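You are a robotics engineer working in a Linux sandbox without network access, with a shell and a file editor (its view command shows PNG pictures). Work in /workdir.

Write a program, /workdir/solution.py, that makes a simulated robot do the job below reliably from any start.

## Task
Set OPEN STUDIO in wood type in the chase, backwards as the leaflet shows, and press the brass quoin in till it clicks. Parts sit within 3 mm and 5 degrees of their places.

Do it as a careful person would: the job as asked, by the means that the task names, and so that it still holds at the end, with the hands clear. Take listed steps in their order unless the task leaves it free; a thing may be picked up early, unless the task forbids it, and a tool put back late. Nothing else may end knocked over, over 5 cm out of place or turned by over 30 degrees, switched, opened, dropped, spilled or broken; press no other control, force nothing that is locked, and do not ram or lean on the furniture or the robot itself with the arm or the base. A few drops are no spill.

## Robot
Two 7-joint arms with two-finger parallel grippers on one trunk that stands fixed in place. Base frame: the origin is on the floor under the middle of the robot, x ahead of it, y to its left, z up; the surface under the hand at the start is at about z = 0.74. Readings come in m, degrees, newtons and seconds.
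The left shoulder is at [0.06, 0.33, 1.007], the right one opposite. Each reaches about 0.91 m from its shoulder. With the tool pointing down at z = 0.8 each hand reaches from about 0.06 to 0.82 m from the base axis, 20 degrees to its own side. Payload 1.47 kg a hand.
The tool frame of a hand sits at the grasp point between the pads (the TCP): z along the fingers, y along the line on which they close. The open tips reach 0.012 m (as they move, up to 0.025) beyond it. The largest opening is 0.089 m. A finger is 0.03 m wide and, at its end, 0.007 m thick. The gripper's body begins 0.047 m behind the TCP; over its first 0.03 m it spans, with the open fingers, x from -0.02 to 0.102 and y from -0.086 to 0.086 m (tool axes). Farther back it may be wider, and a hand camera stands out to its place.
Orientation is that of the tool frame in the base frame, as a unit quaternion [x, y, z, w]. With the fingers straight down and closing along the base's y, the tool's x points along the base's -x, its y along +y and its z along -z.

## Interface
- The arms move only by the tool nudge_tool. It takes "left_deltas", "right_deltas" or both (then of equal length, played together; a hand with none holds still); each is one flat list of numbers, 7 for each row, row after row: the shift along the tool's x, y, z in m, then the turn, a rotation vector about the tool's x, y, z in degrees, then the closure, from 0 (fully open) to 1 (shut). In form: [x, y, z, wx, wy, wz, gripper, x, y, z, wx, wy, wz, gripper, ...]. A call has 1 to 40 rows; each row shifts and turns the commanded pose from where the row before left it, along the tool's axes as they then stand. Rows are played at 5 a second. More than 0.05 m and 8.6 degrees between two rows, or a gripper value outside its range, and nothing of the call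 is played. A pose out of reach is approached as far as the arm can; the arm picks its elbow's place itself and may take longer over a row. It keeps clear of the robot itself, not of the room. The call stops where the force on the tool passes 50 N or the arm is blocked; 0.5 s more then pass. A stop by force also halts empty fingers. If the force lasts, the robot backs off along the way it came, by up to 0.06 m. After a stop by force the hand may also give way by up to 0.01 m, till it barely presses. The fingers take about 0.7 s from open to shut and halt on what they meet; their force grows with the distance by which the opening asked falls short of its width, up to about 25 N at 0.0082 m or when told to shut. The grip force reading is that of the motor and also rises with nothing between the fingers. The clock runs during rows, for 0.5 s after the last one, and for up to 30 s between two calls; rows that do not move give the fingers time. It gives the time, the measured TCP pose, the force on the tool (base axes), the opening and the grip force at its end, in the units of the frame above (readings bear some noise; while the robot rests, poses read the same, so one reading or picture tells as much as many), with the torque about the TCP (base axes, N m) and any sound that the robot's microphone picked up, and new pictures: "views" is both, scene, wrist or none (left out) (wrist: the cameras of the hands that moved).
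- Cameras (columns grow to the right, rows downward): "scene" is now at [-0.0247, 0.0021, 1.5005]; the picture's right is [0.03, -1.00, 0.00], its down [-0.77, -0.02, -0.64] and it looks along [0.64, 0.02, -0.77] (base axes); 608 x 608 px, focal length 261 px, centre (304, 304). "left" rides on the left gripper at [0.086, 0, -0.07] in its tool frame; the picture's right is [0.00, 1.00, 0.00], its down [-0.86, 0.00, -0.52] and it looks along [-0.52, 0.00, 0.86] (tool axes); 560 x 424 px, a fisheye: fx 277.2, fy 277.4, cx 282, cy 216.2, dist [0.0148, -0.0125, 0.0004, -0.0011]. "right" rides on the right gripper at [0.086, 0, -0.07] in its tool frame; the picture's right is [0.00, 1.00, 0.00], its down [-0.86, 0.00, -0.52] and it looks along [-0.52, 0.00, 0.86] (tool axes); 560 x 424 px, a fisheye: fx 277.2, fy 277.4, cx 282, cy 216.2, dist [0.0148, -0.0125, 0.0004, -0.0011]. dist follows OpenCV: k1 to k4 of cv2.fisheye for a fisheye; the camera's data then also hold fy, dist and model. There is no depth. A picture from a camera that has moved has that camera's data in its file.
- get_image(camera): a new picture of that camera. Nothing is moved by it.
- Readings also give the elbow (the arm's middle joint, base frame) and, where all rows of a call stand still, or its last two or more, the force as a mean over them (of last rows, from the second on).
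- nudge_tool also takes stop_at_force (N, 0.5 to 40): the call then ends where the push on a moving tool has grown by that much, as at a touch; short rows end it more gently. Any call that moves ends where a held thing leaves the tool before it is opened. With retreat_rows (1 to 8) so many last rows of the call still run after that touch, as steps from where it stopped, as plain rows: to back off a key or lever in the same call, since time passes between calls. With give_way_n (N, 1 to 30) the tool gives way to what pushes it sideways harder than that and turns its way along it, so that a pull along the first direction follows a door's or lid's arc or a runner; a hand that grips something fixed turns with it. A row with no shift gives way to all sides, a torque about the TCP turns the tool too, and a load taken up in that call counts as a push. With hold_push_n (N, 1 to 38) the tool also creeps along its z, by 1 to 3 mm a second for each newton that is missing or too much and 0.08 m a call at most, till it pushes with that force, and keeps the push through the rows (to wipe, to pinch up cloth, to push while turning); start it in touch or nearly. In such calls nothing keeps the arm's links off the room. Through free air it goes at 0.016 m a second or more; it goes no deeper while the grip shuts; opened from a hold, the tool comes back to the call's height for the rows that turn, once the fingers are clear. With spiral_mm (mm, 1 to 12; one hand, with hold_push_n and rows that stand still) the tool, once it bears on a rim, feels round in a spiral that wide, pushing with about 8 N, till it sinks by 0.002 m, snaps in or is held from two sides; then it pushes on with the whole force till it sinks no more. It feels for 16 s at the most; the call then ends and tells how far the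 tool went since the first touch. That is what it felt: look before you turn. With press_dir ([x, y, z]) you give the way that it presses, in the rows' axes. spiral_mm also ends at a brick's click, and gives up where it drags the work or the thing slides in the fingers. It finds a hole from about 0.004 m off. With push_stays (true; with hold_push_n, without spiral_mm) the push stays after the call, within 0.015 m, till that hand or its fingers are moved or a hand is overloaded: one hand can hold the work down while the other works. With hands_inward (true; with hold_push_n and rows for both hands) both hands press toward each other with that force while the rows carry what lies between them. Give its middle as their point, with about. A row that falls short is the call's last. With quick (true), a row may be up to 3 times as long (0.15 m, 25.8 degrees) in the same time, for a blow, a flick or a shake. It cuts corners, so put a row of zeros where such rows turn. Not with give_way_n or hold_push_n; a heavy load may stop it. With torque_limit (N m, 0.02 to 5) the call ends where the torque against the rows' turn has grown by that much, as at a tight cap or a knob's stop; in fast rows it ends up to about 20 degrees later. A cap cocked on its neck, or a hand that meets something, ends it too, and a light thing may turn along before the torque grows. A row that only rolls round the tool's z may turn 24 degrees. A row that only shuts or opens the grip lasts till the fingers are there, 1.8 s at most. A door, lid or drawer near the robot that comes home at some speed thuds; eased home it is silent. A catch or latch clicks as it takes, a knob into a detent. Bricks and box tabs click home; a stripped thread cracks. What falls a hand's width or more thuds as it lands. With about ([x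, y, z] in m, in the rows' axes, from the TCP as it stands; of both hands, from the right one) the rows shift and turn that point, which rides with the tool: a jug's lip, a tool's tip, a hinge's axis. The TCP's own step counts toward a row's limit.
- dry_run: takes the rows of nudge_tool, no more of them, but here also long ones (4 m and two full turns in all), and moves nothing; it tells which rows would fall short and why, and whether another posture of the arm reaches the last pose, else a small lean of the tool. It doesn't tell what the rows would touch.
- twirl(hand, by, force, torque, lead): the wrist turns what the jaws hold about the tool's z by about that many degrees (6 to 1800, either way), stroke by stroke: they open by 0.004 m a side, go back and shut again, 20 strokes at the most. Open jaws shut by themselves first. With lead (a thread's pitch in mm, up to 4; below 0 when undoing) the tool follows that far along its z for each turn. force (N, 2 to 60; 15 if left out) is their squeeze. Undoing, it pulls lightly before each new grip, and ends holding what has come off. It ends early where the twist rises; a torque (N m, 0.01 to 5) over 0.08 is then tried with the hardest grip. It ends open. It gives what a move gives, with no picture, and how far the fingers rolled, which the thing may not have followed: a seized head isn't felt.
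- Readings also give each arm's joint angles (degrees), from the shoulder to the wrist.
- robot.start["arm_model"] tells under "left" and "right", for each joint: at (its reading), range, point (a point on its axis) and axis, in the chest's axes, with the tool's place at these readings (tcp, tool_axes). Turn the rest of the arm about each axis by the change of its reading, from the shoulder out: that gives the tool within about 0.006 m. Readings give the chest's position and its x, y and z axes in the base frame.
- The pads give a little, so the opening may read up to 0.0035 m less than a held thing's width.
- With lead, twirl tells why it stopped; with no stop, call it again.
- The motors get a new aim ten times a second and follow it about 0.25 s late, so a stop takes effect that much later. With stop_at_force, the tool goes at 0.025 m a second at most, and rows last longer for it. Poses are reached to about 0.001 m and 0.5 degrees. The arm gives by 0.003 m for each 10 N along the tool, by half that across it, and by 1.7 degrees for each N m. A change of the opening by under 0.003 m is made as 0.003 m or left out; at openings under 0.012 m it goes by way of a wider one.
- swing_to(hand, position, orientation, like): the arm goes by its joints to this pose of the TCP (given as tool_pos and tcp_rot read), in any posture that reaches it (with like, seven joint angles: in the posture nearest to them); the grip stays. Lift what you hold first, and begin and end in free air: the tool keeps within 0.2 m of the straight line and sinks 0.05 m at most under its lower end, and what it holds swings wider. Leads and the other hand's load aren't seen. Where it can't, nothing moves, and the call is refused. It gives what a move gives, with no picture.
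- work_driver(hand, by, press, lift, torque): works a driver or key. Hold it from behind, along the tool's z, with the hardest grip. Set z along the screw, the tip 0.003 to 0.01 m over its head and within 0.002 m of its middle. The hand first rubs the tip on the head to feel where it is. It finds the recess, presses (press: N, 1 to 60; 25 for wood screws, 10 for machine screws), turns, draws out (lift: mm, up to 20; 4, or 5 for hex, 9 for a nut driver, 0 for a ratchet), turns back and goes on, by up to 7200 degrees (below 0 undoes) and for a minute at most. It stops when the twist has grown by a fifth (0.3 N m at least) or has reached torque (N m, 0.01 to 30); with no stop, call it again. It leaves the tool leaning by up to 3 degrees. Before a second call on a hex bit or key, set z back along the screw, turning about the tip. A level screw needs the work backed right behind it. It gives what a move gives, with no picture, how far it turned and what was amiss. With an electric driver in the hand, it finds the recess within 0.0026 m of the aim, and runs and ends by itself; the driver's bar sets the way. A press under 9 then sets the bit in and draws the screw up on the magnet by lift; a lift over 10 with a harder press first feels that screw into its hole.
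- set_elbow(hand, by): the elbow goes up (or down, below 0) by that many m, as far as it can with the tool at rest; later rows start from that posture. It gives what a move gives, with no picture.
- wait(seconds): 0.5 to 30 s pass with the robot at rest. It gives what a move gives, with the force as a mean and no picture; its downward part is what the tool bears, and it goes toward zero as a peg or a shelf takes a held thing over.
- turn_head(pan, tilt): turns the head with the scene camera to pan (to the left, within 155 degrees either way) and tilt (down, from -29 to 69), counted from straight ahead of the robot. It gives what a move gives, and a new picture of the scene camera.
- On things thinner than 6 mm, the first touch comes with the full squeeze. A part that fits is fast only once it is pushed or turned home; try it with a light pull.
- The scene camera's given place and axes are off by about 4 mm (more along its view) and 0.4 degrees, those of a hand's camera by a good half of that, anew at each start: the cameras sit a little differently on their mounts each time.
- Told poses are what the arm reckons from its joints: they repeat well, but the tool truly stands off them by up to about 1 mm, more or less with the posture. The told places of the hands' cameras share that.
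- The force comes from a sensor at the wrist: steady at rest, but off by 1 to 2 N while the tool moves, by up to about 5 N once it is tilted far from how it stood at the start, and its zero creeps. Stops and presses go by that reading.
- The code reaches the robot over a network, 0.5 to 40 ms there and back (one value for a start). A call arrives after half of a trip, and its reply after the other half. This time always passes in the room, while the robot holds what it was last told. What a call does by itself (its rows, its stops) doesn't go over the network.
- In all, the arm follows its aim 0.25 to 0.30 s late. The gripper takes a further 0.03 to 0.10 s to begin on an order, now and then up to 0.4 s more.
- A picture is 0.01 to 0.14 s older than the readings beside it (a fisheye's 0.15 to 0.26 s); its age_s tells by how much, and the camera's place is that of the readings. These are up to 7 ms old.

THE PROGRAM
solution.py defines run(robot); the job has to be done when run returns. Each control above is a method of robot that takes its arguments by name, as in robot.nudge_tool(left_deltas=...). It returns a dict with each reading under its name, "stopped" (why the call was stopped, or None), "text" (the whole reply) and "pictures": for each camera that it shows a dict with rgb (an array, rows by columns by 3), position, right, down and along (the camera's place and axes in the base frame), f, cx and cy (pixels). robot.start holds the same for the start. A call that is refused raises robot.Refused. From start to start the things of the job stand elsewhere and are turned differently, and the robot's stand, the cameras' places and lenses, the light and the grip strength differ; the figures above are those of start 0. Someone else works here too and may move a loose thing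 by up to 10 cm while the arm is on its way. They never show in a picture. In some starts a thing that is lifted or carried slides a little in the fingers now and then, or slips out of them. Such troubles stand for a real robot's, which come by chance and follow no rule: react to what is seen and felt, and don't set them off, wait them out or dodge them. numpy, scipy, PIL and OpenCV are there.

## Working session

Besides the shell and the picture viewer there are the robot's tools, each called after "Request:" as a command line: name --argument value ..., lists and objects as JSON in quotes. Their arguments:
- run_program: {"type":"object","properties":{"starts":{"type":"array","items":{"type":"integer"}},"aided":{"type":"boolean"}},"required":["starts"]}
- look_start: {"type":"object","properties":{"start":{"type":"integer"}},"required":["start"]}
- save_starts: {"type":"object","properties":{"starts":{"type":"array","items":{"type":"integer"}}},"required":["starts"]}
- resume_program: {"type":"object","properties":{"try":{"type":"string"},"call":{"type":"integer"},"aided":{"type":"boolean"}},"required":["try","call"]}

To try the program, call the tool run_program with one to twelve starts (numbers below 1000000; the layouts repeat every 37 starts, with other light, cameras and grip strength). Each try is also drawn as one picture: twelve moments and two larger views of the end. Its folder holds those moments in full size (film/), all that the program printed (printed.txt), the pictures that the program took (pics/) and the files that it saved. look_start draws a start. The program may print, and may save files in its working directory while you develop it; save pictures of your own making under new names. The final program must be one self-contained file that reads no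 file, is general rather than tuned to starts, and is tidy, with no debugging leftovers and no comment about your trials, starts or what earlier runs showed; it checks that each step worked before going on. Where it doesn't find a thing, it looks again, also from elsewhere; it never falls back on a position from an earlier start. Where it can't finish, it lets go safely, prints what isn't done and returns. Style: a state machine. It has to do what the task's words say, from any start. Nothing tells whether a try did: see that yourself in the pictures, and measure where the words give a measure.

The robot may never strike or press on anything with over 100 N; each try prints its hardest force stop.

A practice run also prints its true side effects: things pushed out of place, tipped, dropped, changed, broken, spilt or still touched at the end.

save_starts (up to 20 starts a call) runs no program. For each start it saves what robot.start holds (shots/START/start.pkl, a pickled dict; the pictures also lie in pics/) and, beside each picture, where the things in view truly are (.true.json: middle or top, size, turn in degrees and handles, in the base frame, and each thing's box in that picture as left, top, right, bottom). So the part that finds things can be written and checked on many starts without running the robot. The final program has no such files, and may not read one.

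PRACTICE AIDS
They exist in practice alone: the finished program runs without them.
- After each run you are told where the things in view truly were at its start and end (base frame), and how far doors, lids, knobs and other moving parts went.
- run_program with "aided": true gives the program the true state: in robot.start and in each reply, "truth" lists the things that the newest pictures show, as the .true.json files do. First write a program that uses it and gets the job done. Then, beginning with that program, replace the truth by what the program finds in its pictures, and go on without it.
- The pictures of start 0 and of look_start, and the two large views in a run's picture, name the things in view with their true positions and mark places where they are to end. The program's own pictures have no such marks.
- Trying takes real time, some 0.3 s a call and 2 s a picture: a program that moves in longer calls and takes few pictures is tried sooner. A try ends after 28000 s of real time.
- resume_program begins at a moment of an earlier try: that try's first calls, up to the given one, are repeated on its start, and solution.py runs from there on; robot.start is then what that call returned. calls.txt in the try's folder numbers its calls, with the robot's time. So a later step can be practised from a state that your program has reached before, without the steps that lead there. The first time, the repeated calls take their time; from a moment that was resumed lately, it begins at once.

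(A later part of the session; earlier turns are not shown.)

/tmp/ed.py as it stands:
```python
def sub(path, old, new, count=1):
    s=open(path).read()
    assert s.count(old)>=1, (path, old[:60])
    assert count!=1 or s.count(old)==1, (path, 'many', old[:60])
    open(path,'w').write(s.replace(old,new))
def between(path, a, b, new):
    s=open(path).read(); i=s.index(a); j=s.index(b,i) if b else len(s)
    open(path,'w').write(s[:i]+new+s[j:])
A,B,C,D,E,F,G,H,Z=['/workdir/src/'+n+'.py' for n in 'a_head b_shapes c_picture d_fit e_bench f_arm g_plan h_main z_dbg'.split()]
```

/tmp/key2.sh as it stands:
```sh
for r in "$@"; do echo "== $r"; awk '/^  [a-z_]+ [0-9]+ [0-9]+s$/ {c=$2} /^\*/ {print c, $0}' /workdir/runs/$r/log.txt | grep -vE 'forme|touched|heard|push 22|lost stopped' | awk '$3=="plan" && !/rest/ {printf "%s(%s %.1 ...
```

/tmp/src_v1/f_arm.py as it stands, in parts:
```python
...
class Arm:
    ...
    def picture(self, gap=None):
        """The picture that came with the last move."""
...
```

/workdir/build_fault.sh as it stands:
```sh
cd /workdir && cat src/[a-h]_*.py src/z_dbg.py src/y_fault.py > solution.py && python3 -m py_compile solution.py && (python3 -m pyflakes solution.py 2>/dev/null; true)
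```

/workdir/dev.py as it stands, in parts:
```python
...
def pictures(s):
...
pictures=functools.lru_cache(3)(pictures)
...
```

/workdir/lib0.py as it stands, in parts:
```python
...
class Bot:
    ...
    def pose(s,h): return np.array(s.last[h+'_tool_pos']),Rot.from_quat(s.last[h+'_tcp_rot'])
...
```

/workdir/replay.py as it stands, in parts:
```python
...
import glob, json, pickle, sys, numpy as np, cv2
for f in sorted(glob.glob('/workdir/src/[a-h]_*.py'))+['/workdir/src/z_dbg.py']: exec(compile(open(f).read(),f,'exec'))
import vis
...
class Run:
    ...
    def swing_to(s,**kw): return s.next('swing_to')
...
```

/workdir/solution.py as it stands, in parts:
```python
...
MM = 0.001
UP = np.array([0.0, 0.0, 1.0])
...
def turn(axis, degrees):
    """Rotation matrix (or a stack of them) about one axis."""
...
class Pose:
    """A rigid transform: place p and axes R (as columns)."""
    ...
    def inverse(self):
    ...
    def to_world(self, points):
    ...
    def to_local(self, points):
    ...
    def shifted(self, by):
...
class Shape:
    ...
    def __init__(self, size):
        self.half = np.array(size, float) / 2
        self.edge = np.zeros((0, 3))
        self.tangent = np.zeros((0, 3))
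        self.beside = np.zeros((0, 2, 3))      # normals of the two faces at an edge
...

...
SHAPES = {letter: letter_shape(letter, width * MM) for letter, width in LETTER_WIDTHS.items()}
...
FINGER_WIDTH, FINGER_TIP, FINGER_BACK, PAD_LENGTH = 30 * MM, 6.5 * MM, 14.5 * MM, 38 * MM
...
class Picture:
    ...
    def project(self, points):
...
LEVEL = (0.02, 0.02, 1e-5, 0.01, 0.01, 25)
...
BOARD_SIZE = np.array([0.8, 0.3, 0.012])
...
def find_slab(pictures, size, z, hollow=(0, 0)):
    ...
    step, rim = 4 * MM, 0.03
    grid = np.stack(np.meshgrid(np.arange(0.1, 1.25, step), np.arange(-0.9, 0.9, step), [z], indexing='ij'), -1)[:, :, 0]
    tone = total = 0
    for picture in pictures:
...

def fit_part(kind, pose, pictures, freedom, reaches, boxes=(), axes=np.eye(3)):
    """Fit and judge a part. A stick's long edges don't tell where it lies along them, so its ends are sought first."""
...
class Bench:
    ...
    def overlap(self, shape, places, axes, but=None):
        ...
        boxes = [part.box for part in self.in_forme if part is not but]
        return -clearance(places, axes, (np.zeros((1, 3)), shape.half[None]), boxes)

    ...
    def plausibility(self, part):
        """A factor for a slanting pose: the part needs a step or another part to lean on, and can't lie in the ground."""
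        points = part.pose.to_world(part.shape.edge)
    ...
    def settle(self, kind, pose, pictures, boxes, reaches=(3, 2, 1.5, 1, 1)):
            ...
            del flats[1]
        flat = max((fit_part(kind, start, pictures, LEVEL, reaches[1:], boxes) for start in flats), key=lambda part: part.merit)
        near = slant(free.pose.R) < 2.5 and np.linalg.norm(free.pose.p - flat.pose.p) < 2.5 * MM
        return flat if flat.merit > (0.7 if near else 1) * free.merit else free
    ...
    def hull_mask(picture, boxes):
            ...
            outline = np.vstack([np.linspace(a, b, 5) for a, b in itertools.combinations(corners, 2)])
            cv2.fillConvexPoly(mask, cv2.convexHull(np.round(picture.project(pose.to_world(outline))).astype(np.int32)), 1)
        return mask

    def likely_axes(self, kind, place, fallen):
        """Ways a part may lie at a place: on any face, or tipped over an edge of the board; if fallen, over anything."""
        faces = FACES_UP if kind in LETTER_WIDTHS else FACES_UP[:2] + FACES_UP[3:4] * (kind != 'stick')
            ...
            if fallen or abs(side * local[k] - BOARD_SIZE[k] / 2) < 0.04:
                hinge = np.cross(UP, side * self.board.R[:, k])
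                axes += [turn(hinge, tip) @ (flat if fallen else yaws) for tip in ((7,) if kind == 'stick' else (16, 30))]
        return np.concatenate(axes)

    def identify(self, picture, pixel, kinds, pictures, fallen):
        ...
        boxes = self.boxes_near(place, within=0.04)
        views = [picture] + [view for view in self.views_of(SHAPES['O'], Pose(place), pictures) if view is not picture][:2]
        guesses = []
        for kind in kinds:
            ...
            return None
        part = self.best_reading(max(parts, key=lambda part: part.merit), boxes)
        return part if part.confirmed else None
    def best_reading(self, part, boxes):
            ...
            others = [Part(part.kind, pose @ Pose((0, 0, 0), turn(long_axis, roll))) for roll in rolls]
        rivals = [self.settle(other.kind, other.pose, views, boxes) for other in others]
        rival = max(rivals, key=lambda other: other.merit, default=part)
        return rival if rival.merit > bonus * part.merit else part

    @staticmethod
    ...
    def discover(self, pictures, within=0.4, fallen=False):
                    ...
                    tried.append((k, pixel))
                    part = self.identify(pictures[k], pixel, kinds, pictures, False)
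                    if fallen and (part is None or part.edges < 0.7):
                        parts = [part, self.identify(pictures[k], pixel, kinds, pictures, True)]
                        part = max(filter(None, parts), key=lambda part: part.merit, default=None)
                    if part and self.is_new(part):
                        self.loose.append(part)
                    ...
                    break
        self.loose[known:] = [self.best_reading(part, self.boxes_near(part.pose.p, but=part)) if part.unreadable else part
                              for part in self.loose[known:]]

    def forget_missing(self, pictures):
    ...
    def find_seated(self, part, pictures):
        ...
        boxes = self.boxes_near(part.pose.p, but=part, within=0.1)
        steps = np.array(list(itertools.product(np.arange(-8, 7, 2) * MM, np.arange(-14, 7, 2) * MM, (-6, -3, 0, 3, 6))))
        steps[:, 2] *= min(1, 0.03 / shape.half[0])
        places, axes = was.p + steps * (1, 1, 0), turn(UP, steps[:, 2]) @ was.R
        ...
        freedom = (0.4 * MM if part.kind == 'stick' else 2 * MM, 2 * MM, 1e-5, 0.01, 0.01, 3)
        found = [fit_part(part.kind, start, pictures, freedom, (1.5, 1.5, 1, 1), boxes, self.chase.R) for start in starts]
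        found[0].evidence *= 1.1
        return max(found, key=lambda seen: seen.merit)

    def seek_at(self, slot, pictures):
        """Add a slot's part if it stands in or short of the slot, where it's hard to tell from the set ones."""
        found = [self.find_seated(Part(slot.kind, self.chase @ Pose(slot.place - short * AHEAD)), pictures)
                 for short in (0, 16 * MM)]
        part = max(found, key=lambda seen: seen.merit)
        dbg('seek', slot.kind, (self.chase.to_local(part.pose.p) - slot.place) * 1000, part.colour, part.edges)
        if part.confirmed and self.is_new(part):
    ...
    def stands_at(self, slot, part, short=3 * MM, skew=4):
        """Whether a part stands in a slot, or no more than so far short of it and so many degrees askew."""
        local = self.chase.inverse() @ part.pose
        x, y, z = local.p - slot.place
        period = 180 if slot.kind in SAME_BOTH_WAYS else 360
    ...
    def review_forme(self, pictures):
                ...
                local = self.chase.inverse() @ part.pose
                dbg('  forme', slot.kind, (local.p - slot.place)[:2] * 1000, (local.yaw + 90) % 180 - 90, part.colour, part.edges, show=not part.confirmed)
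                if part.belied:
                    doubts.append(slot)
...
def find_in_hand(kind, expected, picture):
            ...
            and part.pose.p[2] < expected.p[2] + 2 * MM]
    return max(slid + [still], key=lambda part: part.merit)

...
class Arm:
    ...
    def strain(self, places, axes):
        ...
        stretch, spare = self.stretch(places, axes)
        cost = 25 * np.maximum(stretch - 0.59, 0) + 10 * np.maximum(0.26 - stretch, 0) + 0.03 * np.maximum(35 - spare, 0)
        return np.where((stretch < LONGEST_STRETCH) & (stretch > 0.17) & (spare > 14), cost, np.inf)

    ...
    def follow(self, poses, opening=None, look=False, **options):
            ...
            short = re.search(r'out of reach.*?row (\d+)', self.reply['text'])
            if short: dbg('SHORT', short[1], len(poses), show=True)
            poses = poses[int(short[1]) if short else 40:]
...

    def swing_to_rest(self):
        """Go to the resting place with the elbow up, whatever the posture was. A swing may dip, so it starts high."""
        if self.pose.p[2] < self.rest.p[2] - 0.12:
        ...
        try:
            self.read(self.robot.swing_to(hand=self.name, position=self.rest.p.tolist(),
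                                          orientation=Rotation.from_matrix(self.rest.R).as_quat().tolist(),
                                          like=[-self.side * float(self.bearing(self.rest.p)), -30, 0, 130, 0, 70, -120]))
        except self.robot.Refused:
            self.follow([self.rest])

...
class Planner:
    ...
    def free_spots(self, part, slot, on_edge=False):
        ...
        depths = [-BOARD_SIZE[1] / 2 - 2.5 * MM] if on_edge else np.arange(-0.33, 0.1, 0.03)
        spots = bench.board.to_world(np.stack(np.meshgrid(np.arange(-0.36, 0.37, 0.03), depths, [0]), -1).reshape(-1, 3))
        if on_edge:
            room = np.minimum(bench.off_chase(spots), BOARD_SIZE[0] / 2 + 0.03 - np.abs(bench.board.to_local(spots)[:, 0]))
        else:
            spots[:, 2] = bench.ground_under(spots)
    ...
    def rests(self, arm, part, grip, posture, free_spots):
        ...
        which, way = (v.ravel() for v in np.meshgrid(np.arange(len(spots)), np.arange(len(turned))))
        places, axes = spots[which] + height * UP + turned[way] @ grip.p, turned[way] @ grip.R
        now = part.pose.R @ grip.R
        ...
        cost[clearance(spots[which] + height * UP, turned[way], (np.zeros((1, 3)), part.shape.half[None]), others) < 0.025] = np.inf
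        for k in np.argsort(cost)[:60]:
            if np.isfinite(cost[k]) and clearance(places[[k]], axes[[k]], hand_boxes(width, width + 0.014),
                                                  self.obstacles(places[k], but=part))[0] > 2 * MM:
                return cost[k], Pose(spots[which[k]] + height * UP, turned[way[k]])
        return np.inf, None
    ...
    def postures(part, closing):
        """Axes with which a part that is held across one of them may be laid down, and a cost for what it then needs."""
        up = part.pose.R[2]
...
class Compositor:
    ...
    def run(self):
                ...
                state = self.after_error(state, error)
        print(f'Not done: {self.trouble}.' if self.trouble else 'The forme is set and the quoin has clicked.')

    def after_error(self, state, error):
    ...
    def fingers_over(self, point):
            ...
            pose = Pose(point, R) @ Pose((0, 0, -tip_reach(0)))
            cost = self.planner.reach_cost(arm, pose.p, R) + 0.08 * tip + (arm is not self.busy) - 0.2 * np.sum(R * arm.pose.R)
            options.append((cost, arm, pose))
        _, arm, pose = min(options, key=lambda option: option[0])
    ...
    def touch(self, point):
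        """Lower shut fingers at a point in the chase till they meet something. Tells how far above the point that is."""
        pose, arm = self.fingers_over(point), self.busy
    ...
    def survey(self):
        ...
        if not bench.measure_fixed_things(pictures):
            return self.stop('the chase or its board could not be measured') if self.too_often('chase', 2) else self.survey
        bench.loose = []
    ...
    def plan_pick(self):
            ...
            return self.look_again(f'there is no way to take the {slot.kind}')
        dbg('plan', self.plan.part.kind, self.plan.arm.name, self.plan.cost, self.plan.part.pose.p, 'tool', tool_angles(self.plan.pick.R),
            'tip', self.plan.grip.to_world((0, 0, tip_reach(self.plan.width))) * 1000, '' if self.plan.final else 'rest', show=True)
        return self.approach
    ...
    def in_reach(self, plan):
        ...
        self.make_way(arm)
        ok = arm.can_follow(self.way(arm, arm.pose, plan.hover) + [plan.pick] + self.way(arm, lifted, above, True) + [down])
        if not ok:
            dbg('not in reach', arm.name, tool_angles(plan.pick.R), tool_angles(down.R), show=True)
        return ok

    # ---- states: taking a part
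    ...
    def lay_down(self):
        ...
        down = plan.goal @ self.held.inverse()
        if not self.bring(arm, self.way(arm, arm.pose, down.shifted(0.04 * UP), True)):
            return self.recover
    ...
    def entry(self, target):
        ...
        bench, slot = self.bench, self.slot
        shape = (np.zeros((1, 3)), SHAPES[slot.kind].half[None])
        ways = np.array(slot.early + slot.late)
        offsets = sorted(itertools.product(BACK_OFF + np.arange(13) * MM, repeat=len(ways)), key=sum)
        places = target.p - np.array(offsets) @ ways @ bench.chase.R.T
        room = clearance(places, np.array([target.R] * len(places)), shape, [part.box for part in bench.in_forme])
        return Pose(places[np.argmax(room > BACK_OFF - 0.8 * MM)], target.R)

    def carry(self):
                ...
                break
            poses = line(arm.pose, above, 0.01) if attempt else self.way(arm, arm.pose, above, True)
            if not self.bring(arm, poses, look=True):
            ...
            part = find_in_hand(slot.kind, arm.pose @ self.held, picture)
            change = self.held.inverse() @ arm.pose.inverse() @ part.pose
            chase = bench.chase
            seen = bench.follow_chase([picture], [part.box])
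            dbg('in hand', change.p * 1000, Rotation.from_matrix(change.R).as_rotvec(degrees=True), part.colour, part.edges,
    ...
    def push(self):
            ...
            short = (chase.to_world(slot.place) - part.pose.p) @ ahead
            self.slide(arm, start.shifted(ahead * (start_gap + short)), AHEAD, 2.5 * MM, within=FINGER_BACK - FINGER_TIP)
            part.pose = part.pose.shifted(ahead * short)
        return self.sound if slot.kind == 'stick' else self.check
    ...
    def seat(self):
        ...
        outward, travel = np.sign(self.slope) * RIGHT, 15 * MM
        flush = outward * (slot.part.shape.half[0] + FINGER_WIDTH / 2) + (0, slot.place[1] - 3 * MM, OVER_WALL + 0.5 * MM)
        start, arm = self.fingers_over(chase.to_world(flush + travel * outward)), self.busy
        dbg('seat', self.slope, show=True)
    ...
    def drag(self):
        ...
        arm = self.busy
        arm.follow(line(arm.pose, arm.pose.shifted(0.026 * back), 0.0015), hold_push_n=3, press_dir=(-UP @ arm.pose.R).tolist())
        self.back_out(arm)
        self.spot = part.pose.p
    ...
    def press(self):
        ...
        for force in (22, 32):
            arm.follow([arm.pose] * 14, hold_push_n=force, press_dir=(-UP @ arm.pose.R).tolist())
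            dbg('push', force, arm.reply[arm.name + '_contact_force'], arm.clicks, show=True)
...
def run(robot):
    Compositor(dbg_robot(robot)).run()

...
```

```bash
cd /workdir; cat > /tmp/key3.sh <<'EOF'
sh /tmp/key2.sh "$@" | grep -v 'lost None 0.00' | sed -E 's/([A-Za-z]+\([lr] [0-9.]+\) )+//' | python3 -c "
import sys,re
out=[];last=''
for l in sys.stdin:
    l=l.strip().replace(' * ',' ')
    if l.startswith('=='): out.append('\n'+l); continue
    if not l: continue
    m=re.match(r'(\d+) (around \d|chase).*?(?:found)?((?: [A-Za-z]+(?:/\d+)?)*)$',l)
    if m:
        w=[x for x in m[3].split() if x!='found']; l=m[1]+' '+m[2]+' n=%d '%len(w)+' '.join(x for x in w if '/' in x)
    m=re.match(r'(\d+) plan (\w+) (\w)\w+ (\S+)',l)
    if m: l='%s rest %s %s %s'%m.groups()
    if 'SHORT' in l:
        l=l.split()[0]+' SHORT'
        if l==last: continue
    if 'in hand' in l: l=l[:32]
    last=l; out.append(l[:70])
print('|'.join(out))
"
EOF
sh /tmp/key3.sh 020_start47 020_start53 020_start37 020_start54
```

```text
== 020_start47|3 chase n=15 |16 INJECT topple quoin|25 INJECT topple spacer|35 SHORT|35 around 4 n=15 quoin/90 spacer/90|53 chase n=15 spacer/90 quoin/90|158 rest spacer l 11.40|358 rest quoin r 9.78|367 rest quoin r 12.49|
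== 020_start53|3 chase n=15 |16 INJECT topple quoin|24 around 4 n=15 |28 INJECT topple spacer|31 not there|32 around 4 n=15 |36 INJECT topple I|45 around 4 n=15 I/33|49 INJECT topple E|58 around 4 n=15 I/33 E/90|62 INJECT topple N|72 around 4 n=15 I/33 E/90 N/37|76 chase n=15 E/90 I/33 N/37|145 rest E r 9.21|156 chase n=12 N/36 I/33|
== 020_start37|3 chase n=15 |16 INJECT topple quoin|26 around 4 n=15 quoin/90|30 INJECT topple spacer|39 around 4 n=15 quoin/90 spacer/90|43 chase n=15 spacer/90 quoin/90|113 rest E r 5.62|163 rest spacer l 15.94|172 rest spacer r 9.98|351 rest stick r 9.87|388 rest quoin l 10.62|
== 020_start54|3 chase n=15 N/28|16 INJECT topple spacer|25 around 4 n=15 N/28 spacer/90|29 INJECT topple I|38 around 4 n=15 N/28 spacer/90 I/90|42 INJECT topple U|51 around 4 n=15 N/28 spacer/90 I/90 U/30|56 chase n=15 I/90 N/27 U/31 spacer/90|159 rest spacer r 15.70|162 rest spacer r 10.08|166 rest spacer r 10.09|222 rest S l 8.99|308 rest I r 10.73|318 around 4 n=4 
```

```bash
cd /workdir; awk '/^  [a-z_]+ [0-9]+ [0-9]+s$/ {c=$2} c>=143 && c<=190' runs/020_start53/log.txt | grep -v forme | cut -c1-150 | head -50
```

```text
  check 144 132s
    follow 0.60 326
  chase True [591.0 -19.1] -90.06
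  choose 145 133s
  plan_pick 145 133s
* plan E right 9.21 [ 0.476 -0.358  0.753] tool [11.4 15.0 -0.0] tip [4.0 0.0 1.5] rest
  approach 148 137s
  seen E [0.002 0.424 0.276] 0.00 90.00 0.88 0.70
  grip 149 138s
  at pick [ 0.0 -0.4  1.4] 
  gap 0.00 [ 0.000 -0.500  0.100]
  lay_down 152 138s
  laid [-0.427  0.250 -0.909]
  choose 156 138s
  plan_pick 156 138s
  survey 156 138s
  fixed 0.90 [589.6 -19.4 755.6] -90.02 [655.1 -18.5 751.6] 0.75 0.60
* chase [ 0.590 -0.019  0.756] found T N/36 I/33 U O S E D stick spacer stick quoin
  choose 173 184s
  plan_pick 173 184s
* plan E right 0.11 [ 0.449 -0.375  0.751] tool [49.6 -0.0  0.0] tip [-6.0  0.0 -6.0] 
  approach 175 185s
  seen E [-0.088  0.004 -0.001] 0.18 0.00 0.65 0.68
  grip 176 185s
  at pick [-0.039 -0.528  0.061] 
  gap 0.00 [ 0.200 -0.500 -0.300]
  carry 179 185s
    follow 0.89 224
  in hand [-0.025  0.143  0.039] [ 0.189 -0.800  0.426] 0.65 0.72 chase True [-0.037  0.286] -89.80
  insert 180 186s
  drop 0.80
  lower True [-0.423  0.370 -0.144]
  slide True [-0.924 -0.046 -0.244] 1.40
  push 185 186s
  lower True [-0.062  0.476 -0.145]
  slide True [ -0.4 -16.0   0.4] -0.20
  slide True [ -0.5 -13.8   0.5] -0.10
  slide True [-0.3 -4.5  0.4] 0.20
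  ease [-0.2 -6.2  0.2] -0.40
```

```bash
cd /workdir; cat > /tmp/e6.py <<'EOF'
import sys; sys.path.insert(0,'/tmp')
from ed import *
sub(H,'''        ok = arm.can_follow(self.way(arm, arm.pose, plan.hover) + [plan.pick] + self.way(arm, lifted, above, True) + [down])
        if not ok:
            dbg('not in reach', arm.name, tool_angles(plan.pick.R), tool_angles(down.R), show=True)
        return ok
''','''        return arm.can_follow(self.way(arm, arm.pose, plan.hover) + [plan.pick]
                              + self.way(arm, lifted, above, loaded=True) + [down])
''')
sub(H,'''            change = self.held.inverse() @ arm.pose.inverse() @ part.pose
            chase = bench.chase
''','''            change, chase = self.held.inverse() @ arm.pose.inverse() @ part.pose, bench.chase  # dbg
''')
sub(H,'''part.colour, part.edges,
                'chase', seen''','''part.colour, part.edges, 'chase', seen''')
sub(H,'''tool_angles(self.plan.pick.R),
            'tip',''','''tool_angles(self.plan.pick.R), 'tip',''')
sub(E,"                local = self.chase.inverse() @ part.pose\n                dbg(","                local = self.chase.inverse() @ part.pose  # dbg\n                dbg(")
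sub(F,"if short: dbg('SHORT', short[1], len(poses), show=True)","if short: dbg('SHORT', short[1], len(poses), show=True)  # dbg")
sub(H,'''        print(f'Not done: {self.trouble}.' if self.trouble else 'The forme is set and the quoin has clicked.')
''','''        print(self.report())

    def report(self):
        if not self.trouble:
            return 'The forme is set and the quoin has clicked.'
        unset = [slot.kind for slot in (self.bench.slots if self.bench else forme()) if slot.part is None]
        return (f'Not done: {self.trouble}. Still to set: {", ".join(unset) or "nothing"}. '
                f'The quoin has{"" if self.locked else " not"} clicked.')
''')
s=open(H).read()
s=s.replace("down.shifted(0.04 * UP), True)","down.shifted(0.04 * UP), loaded=True)").replace("self.way(arm, arm.pose, above, True)","self.way(arm, arm.pose, above, loaded=True)")
open(H,'w').write(s)
EOF
python3 /tmp/e6.py; cat > build_final.py <<'EOF'
import glob,re,subprocess
text=''.join(open(f).read() for f in sorted(glob.glob('/workdir/src/[a-h]_*.py')))
lines=[l for l in text.split('\n') if not re.match(r'\s*dbg(_state)?\(',l) and not l.endswith('# dbg')]
text='\n'.join(lines).replace('dbg_robot(robot)','robot')
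text=re.sub(r'\n{4,}','\n\n\n',text).rstrip('\n')+'\n'
assert 'dbg' not in text
open('/workdir/solution.py','w').write(text)
compile(text,'solution.py','exec')
print(len(text.split('\n')),'lines; longest',max(map(len,text.split('\n'))))
for n,l in enumerate(text.split('\n'),1):
    if len(l)>120: print(n,len(l),l.strip()[:60])
EOF
python3 build_final.py; python3 -m pyflakes solution.py; python3 -m pycodestyle --version
```

```text
2160 lines; longest 132
501 121 grid = np.stack(np.meshgrid(np.arange(0.1, 1.25, step), np.a
822 122 """A factor for a slanting pose: the part needs a step or an
839 128 flat = max((fit_part(kind, start, pictures, LEVEL, reaches[1
875 123 cv2.fillConvexPoly(mask, cv2.convexHull(np.round(picture.pro
879 121 """Ways a part may lie at a place: on any face, or tipped ov
887 122 axes += [turn(hinge, tip) @ (flat if fallen else yaws) for t
894 123 views = [picture] + [view for view in self.views_of(SHAPES['
982 122 self.loose[known:] = [self.best_reading(part, self.boxes_nea
1016 121 steps = np.array(list(itertools.product(np.arange(-8, 7, 2) 
1025 122 found = [fit_part(part.kind, start, pictures, freedom, (1.5,
1190 121 cost = 25 * np.maximum(stretch - 0.59, 0) + 10 * np.maximum(
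1290 122 like=[-self.side * float(self.bearing(self.rest.p)), -30, 0,
1458 121 spots = bench.board.to_world(np.stack(np.meshgrid(np.arange(
1460 123 room = np.minimum(bench.off_chase(spots), BOARD_SIZE[0] / 2 
1487 121 cost = (spot_costs[which] + self.reach_cost(arm, places, axe
1490 132 cost[clearance(spots[which] + height * UP, turned[way], (np.
1499 121 """Axes with which a part that is held across one of them ma
1687 127 cost = self.planner.reach_cost(arm, pose.p, R) + 0.08 * tip 
1696 121 """Lower shut fingers at a point in the chase till they meet
1755 123 return self.stop('the chase or its board could not be measur
2070 121 self.slide(arm, start.shifted(ahead * (start_gap + short)), 
2093 122 flush = outward * (slot.part.shape.half[0] + FINGER_WIDTH / 
2119 128 arm.follow(line(arm.pose, arm.pose.shifted(0.026 * back), 0.
python3.13: No module named pyflakes
python3.13: No module named pycodestyle
```

```bash
cd /workdir; cat > /tmp/e7.py <<'EOF'
import sys; sys.path.insert(0,'/tmp')
from ed import *
sub(E,'''    grid = np.stack(np.meshgrid(np.arange(0.1, 1.25, step), np.arange(-0.9, 0.9, step), [z], indexing='ij'), -1)[:, :, 0]
''','''    xs, ys = np.arange(0.1, 1.25, step), np.arange(-0.9, 0.9, step)
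    grid = np.stack(np.meshgrid(xs, ys, [z], indexing='ij'), -1)[:, :, 0]
''')
sub(E,"A factor for a slanting pose: the part needs a step or another part to lean on, and can't lie in the ground.","A factor for a slanting pose: the part needs something to lean on, and can't lie in the ground.")
sub(E,'''        flat = max((fit_part(kind, start, pictures, LEVEL, reaches[1:], boxes) for start in flats), key=lambda part: part.merit)
''','''        flat = best_of(fit_part(kind, start, pictures, LEVEL, reaches[1:], boxes) for start in flats)
''')
sub(E,'''def fit_part(kind''','''def best_of(parts):
    """The part that the pictures bear out best; None if there is none."""
    return max(filter(None, parts), key=lambda part: part.merit, default=None)


def fit_part(kind''')
sub(E,"self.best_reading(max(parts, key=lambda part: part.merit), boxes)","self.best_reading(best_of(parts), boxes)")
sub(E,'''        rivals = [self.settle(other.kind, other.pose, views, boxes) for other in others]
        rival = max(rivals, key=lambda other: other.merit, default=part)
        return rival if rival.merit > bonus * part.merit else part
''','''        rival = best_of(self.settle(other.kind, other.pose, views, boxes) for other in others)
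        return rival if rival and rival.merit > bonus * part.merit else part
''')
sub(E,'''                        parts = [part, self.identify(pictures[k], pixel, kinds, pictures, True)]
                        part = max(filter(None, parts), key=lambda part: part.merit, default=None)
''','''                        part = best_of([part, self.identify(pictures[k], pixel, kinds, pictures, fallen=True)])
''')
sub(E,"self.identify(pictures[k], pixel, kinds, pictures, False)","self.identify(pictures[k], pixel, kinds, pictures, fallen=False)")
sub(E,'''        found = [fit_part(part.kind, start, pictures, freedom, (1.5, 1.5, 1, 1), boxes, self.chase.R) for start in starts]
        found[0].evidence *= 1.1
        return max(found, key=lambda seen: seen.merit)
''','''        found = [fit_part(part.kind, start, pictures, freedom, (1.5, 1.5, 1, 1), boxes, self.chase.R)
                 for start in starts]
        found[0].evidence *= 1.1
        return best_of(found)
''')
sub(E,'''        found = [self.find_seated(Part(slot.kind, self.chase @ Pose(slot.place - short * AHEAD)), pictures)
                 for short in (0, 16 * MM)]
        part = max(found, key=lambda seen: seen.merit)
''','''        part = best_of(self.find_seated(Part(slot.kind, self.chase @ Pose(slot.place - short * AHEAD)), pictures)
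                       for short in (0, 16 * MM))
''')
sub(E,"    return max(slid + [still], key=lambda part: part.merit)","    return best_of(slid + [still])")
sub(E,'''            cv2.fillConvexPoly(mask, cv2.convexHull(np.round(picture.project(pose.to_world(outline))).astype(np.int32)), 1)
''','''            hull = cv2.convexHull(np.round(picture.project(pose.to_world(outline))).astype(np.int32))
            cv2.fillConvexPoly(mask, hull, 1)
''')
sub(E,"Ways a part may lie at a place: on any face, or tipped over an edge of the board; if fallen, over anything.","Ways a part may lie at a place: on a face, or tipped over the board's edge; if fallen, over anything.")
sub(E,'''                hinge = np.cross(UP, side * self.board.R[:, k])
                axes += [turn(hinge, tip) @ (flat if fallen else yaws) for tip in ((7,) if kind == 'stick' else (16, 30))]
''','''                hinge, tips = np.cross(UP, side * self.board.R[:, k]), (7,) if kind == 'stick' else (16, 30)
                axes += [turn(hinge, tip) @ (flat if fallen else yaws) for tip in tips]
''')
sub(E,'''        views = [picture] + [view for view in self.views_of(SHAPES['O'], Pose(place), pictures) if view is not picture][:2]
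''','''        others = [view for view in self.views_of(SHAPES['O'], Pose(place), pictures) if view is not picture]
        views = [picture] + others[:2]
''')
sub(E,'''        self.loose[known:] = [self.best_reading(part, self.boxes_near(part.pose.p, but=part)) if part.unreadable else part
                              for part in self.loose[known:]]
''','''        self.loose[known:] = [self.best_reading(part, self.boxes_near(part.pose.p, but=part))
                              if part.unreadable else part for part in self.loose[known:]]
''')
sub(E,'''        steps = np.array(list(itertools.product(np.arange(-8, 7, 2) * MM, np.arange(-14, 7, 2) * MM, (-6, -3, 0, 3, 6))))
''','''        steps = np.array(list(itertools.product(np.arange(-8, 7, 2) * MM, np.arange(-14, 7, 2) * MM, range(-6, 7, 3))))
''')
sub(F,'''        cost = 25 * np.maximum(stretch - 0.59, 0) + 10 * np.maximum(0.26 - stretch, 0) + 0.03 * np.maximum(35 - spare, 0)
''','''        cost = (25 * np.maximum(stretch - 0.59, 0) + 10 * np.maximum(0.26 - stretch, 0)
                + 0.03 * np.maximum(35 - spare, 0))
''')
sub(F,'''        try:
            self.read(self.robot.swing_to(hand=self.name, position=self.rest.p.tolist(),
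                                          orientation=Rotation.from_matrix(self.rest.R).as_quat().tolist(),
                                          like=[-self.side * float(self.bearing(self.rest.p)), -30, 0, 130, 0, 70, -120]))
''','''        joints = [-self.side * float(self.bearing(self.rest.p)), -30, 0, 130, 0, 70, -120]
        try:
            self.read(self.robot.swing_to(hand=self.name, position=self.rest.p.tolist(), like=joints,
                                          orientation=Rotation.from_matrix(self.rest.R).as_quat().tolist()))
''')
sub(G,'''        spots = bench.board.to_world(np.stack(np.meshgrid(np.arange(-0.36, 0.37, 0.03), depths, [0]), -1).reshape(-1, 3))
        if on_edge:
            room = np.minimum(bench.off_chase(spots), BOARD_SIZE[0] / 2 + 0.03 - np.abs(bench.board.to_local(spots)[:, 0]))
''','''        grid = np.stack(np.meshgrid(np.arange(-0.36, 0.37, 0.03), depths, [0]), -1).reshape(-1, 3)
        spots = bench.board.to_world(grid)
        if on_edge:
            room = np.minimum(bench.off_chase(spots), BOARD_SIZE[0] / 2 + 0.03 - np.abs(grid[:, 0]))
''')
between(G,'''        places, axes = spots[which] + height * UP + turned[way] @ grip.p''','''        for k in np.argsort(cost)[:60]:''','''        middles = spots[which] + height * UP
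        places, axes = middles + turned[way] @ grip.p, turned[way] @ grip.R
        cost = (spot_costs[which] + self.reach_cost(arm, places, axes)
                + 2 * np.linalg.norm(places - part.pose.p, axis=1)
                + 0.1 * (3 - np.einsum('nij,ij->n', axes, part.pose.R @ grip.R)))
        others = [other.box for other in self.bench.loose if other is not part]
        cost[clearance(middles, turned[way], part.shape.body, others) < 0.025] = np.inf
''')
sub(G,"Pose(spots[which[k]] + height * UP, turned[way[k]])","Pose(middles[k], turned[way[k]])")
sub(B,'''        self.half = np.array(size, float) / 2
''','''        self.half = np.array(size, float) / 2
        self.body = np.zeros((1, 3)), self.half[None]      # middles and half sizes of its boxes
''')
sub(E,"(np.zeros((1, 3)), shape.half[None]), boxes)","shape.body, boxes)")
sub(H,'''        shape = (np.zeros((1, 3)), SHAPES[slot.kind].half[None])
''','')
sub(H,'''        room = clearance(places, np.array([target.R] * len(places)), shape, [part.box for part in bench.in_forme])
''','''        room = clearance(places, np.array([target.R] * len(places)), SHAPES[slot.kind].body,
                         [part.box for part in bench.in_forme])
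''')
sub(G,"Axes with which a part that is held across one of them may be laid down, and a cost for what it then needs.","Axes with which a part held across one of them may be laid down, and a cost for what it then needs.")
sub(H,'''            cost = self.planner.reach_cost(arm, pose.p, R) + 0.08 * tip + (arm is not self.busy) - 0.2 * np.sum(R * arm.pose.R)
''','''            cost = (self.planner.reach_cost(arm, pose.p, R) + 0.08 * tip + (arm is not self.busy)
                    - 0.2 * np.sum(R * arm.pose.R))
''')
sub(H,"Lower shut fingers at a point in the chase till they meet something. Tells how far above the point that is.","Lower shut fingers at a point in the chase till they meet something. Tells how far above it that is.")
sub(H,"self.stop('the chase or its board could not be measured') if","self.stop('the chase could not be measured') if")
sub(H,'''            self.slide(arm, start.shifted(ahead * (start_gap + short)), AHEAD, 2.5 * MM, within=FINGER_BACK - FINGER_TIP)
''','''            home = start.shifted(ahead * (start_gap + short))
            self.slide(arm, home, AHEAD, 2.5 * MM, within=FINGER_BACK - FINGER_TIP)
''')
sub(H,'''        flush = outward * (slot.part.shape.half[0] + FINGER_WIDTH / 2) + (0, slot.place[1] - 3 * MM, OVER_WALL + 0.5 * MM)
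''','''        flush = (outward * (slot.part.shape.half[0] + FINGER_WIDTH / 2)
                 + (0, slot.place[1] - 3 * MM, OVER_WALL + 0.5 * MM))
''')
sub(H,'''        arm.follow(line(arm.pose, arm.pose.shifted(0.026 * back), 0.0015), hold_push_n=3, press_dir=(-UP @ arm.pose.R).tolist())
''','''        arm.press(line(arm.pose, arm.pose.shifted(0.026 * back), 0.0015), 3)
''')
sub(H,"arm.follow([arm.pose] * 14, hold_push_n=force, press_dir=(-UP @ arm.pose.R).tolist())","arm.press([arm.pose] * 14, force)")
sub(F,'''    def swing_to_rest(self):''','''    def press(self, poses, force):
        """Go through the poses, pressing straight down."""
        self.follow(poses, hold_push_n=force, press_dir=(-UP @ self.pose.R).tolist())

    def swing_to_rest(self):''')
sub(F,"Go to the resting place with the elbow up, whatever the posture was. A swing may dip, so it starts high.","Go to the resting place with the elbow up, from any posture. A swing may dip, so it starts high.")
EOF
python3 /tmp/e7.py; python3 build_final.py; cat > /tmp/lint.py <<'EOF'
import ast,re,builtins,collections
src=open('/workdir/solution.py').read(); tree=ast.parse(src)
words=collections.Counter(re.findall(r'[A-Za-z_]\w*',src))
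glob={n.name for n in tree.body if isinstance(n,(ast.FunctionDef,ast.ClassDef))}|{t.id for n in tree.body if isinstance(n,ast.Assign) for x in n.targets for t in ast.walk(x) if isinstance(t,ast.Name)}|{'collections','functools','itertools','re','cv2','np','Rotation'}|set(dir(builtins))
def check(f,outer=set()):
    st={n.id for n in ast.walk(f) if isinstance(n,ast.Name) and isinstance(n.ctx,ast.Store)}
    args={a.arg for n in ast.walk(f) if isinstance(n,ast.arguments) for a in n.args+n.kwonlyargs+[x for x in (n.vararg,n.kwarg) if x]}
    ld={n.id for n in ast.walk(f) if isinstance(n,ast.Name) and isinstance(n.ctx,ast.Load)}
    inner={n.name for n in ast.walk(f) if isinstance(n,(ast.FunctionDef,ast.ExceptHandler))}
    for v in (st|args)-ld-{'_','self'}: print('unused',f.name,v)
    for v in ld-st-args-glob-inner: print('undefined',f.name,v)
for n in tree.body:
    if isinstance(n,ast.FunctionDef): check(n)
    if isinstance(n,ast.ClassDef):
        for m in n.body:
            if isinstance(m,ast.FunctionDef): check(m)
for n in ast.walk(tree):
    if isinstance(n,(ast.FunctionDef,ast.ClassDef)) and words[n.name]<2: print('never used',n.name)
for g in glob-set(dir(builtins)):
    if words[g]<2: print('never used',g)
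st={n.attr for n in ast.walk(tree) if isinstance(n,ast.Attribute) and isinstance(n.ctx,ast.Store)}
ld={n.attr for n in ast.walk(tree) if isinstance(n,ast.Attribute) and isinstance(n.ctx,ast.Load)}
print('attrs never read',st-ld)
EOF
python3 /tmp/lint.py
```

```text
2177 lines; longest 120
never used __matmul__
attrs never read set()
```

```bash
cd /workdir && ls && wc -l solution.py src/*.py && cat build.sh build_fault.sh && cat /tmp/y_fault_drop.py
```

```text
__pycache__
build.sh
build_fault.sh
build_final.py
dev.py
lib0.py
pics
replay.py
runs
shots
show_truth.py
solution.py
src
start0
vis.py
  2176 solution.py
    73 src/a_head.py
   181 src/b_shapes.py
   134 src/c_picture.py
    84 src/d_fit.py
   635 src/e_bench.py
   211 src/f_arm.py
   267 src/g_plan.py
   627 src/h_main.py
    53 src/survey_dev.py
    43 src/y_fault.py
   116 src/z_dbg.py
  4600 total
cd /workdir && cat src/[a-h]_*.py src/z_dbg.py > solution.py && python3 -m py_compile solution.py && (python3 -m pyflakes solution.py 2>/dev/null; true)
cd /workdir && cat src/[a-h]_*.py src/z_dbg.py src/y_fault.py > solution.py && python3 -m py_compile solution.py && (python3 -m pyflakes solution.py 2>/dev/null; true)


FAULT = dict(rng=None, done=set())


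def drop_hook(self, name):
    if FAULT['rng'] is None:
        FAULT['rng'] = np.random.default_rng(int(abs(self.robot.start['left_tool_pos'][0]) * 1e4) + SEED)
    rng = FAULT['rng']
    if name == 'carry' and self.slot not in FAULT['done']:
        FAULT['done'].add(self.slot)
        if rng.random() < CHANCE.get(self.slot.kind, CHANCE['']):
            share, width = min(rng.random() * 1.3, 1), self.plan.width

            def fault(call, kw):
                if call != 'nudge_tool':
                    return kw
                self.robot.fault = None
                key = self.plan.arm.name + '_deltas'
                rows = np.array(kw[key]).reshape(-1, 7)[:34]
                k = int(share * (len(rows) - 1))
                rows = np.vstack([rows, np.zeros((6, 7))])[:k + 6]
                rows[:, 6] = 1
                rows[k:k + 2, 6] = 1 - (width + 0.004) / FULL_GAP
                rows[k + 3:, :6] = 0
                dbg('INJECT drop', self.slot.kind, share, show=True)
                return {**kw, key: rows.ravel().tolist()}
            self.robot.fault = fault
    if name == 'insert' and self.slot.kind == 'quoin' and 'quoin' not in FAULT['done'] and False:
        FAULT['done'].add('quoin')
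        off = rng.choice([-1, 1]) * rng.uniform(2, 3) * MM
        self.held.p += self.plan.arm.pose.R.T @ self.bench.chase.R[:, 0] * off
        dbg('INJECT quoin offset', off * 1000, show=True)


SEED, CHANCE = 1, {'': 0.4, 'stick': 0.85, 'quoin': 0.6}
HOOKS.append(drop_hook)


def stick_hook(self, name):
    rng = FAULT['rng']
    if name == 'insert' and self.slot.kind == 'stick':
        n = self.tries[self.slot, 'inject']
        self.tries[self.slot, 'inject'] += 1
        if n == 0 and rng.random() < 0.7:
            off = rng.choice([-1, 1]) * rng.uniform(2.5, 6) * MM
            self.held.p += self.plan.arm.pose.R.T @ self.bench.chase.R[:, 0] * off
            dbg('INJECT stick offset', -off * 1000, show=True)


HOOKS.append(stick_hook)
```

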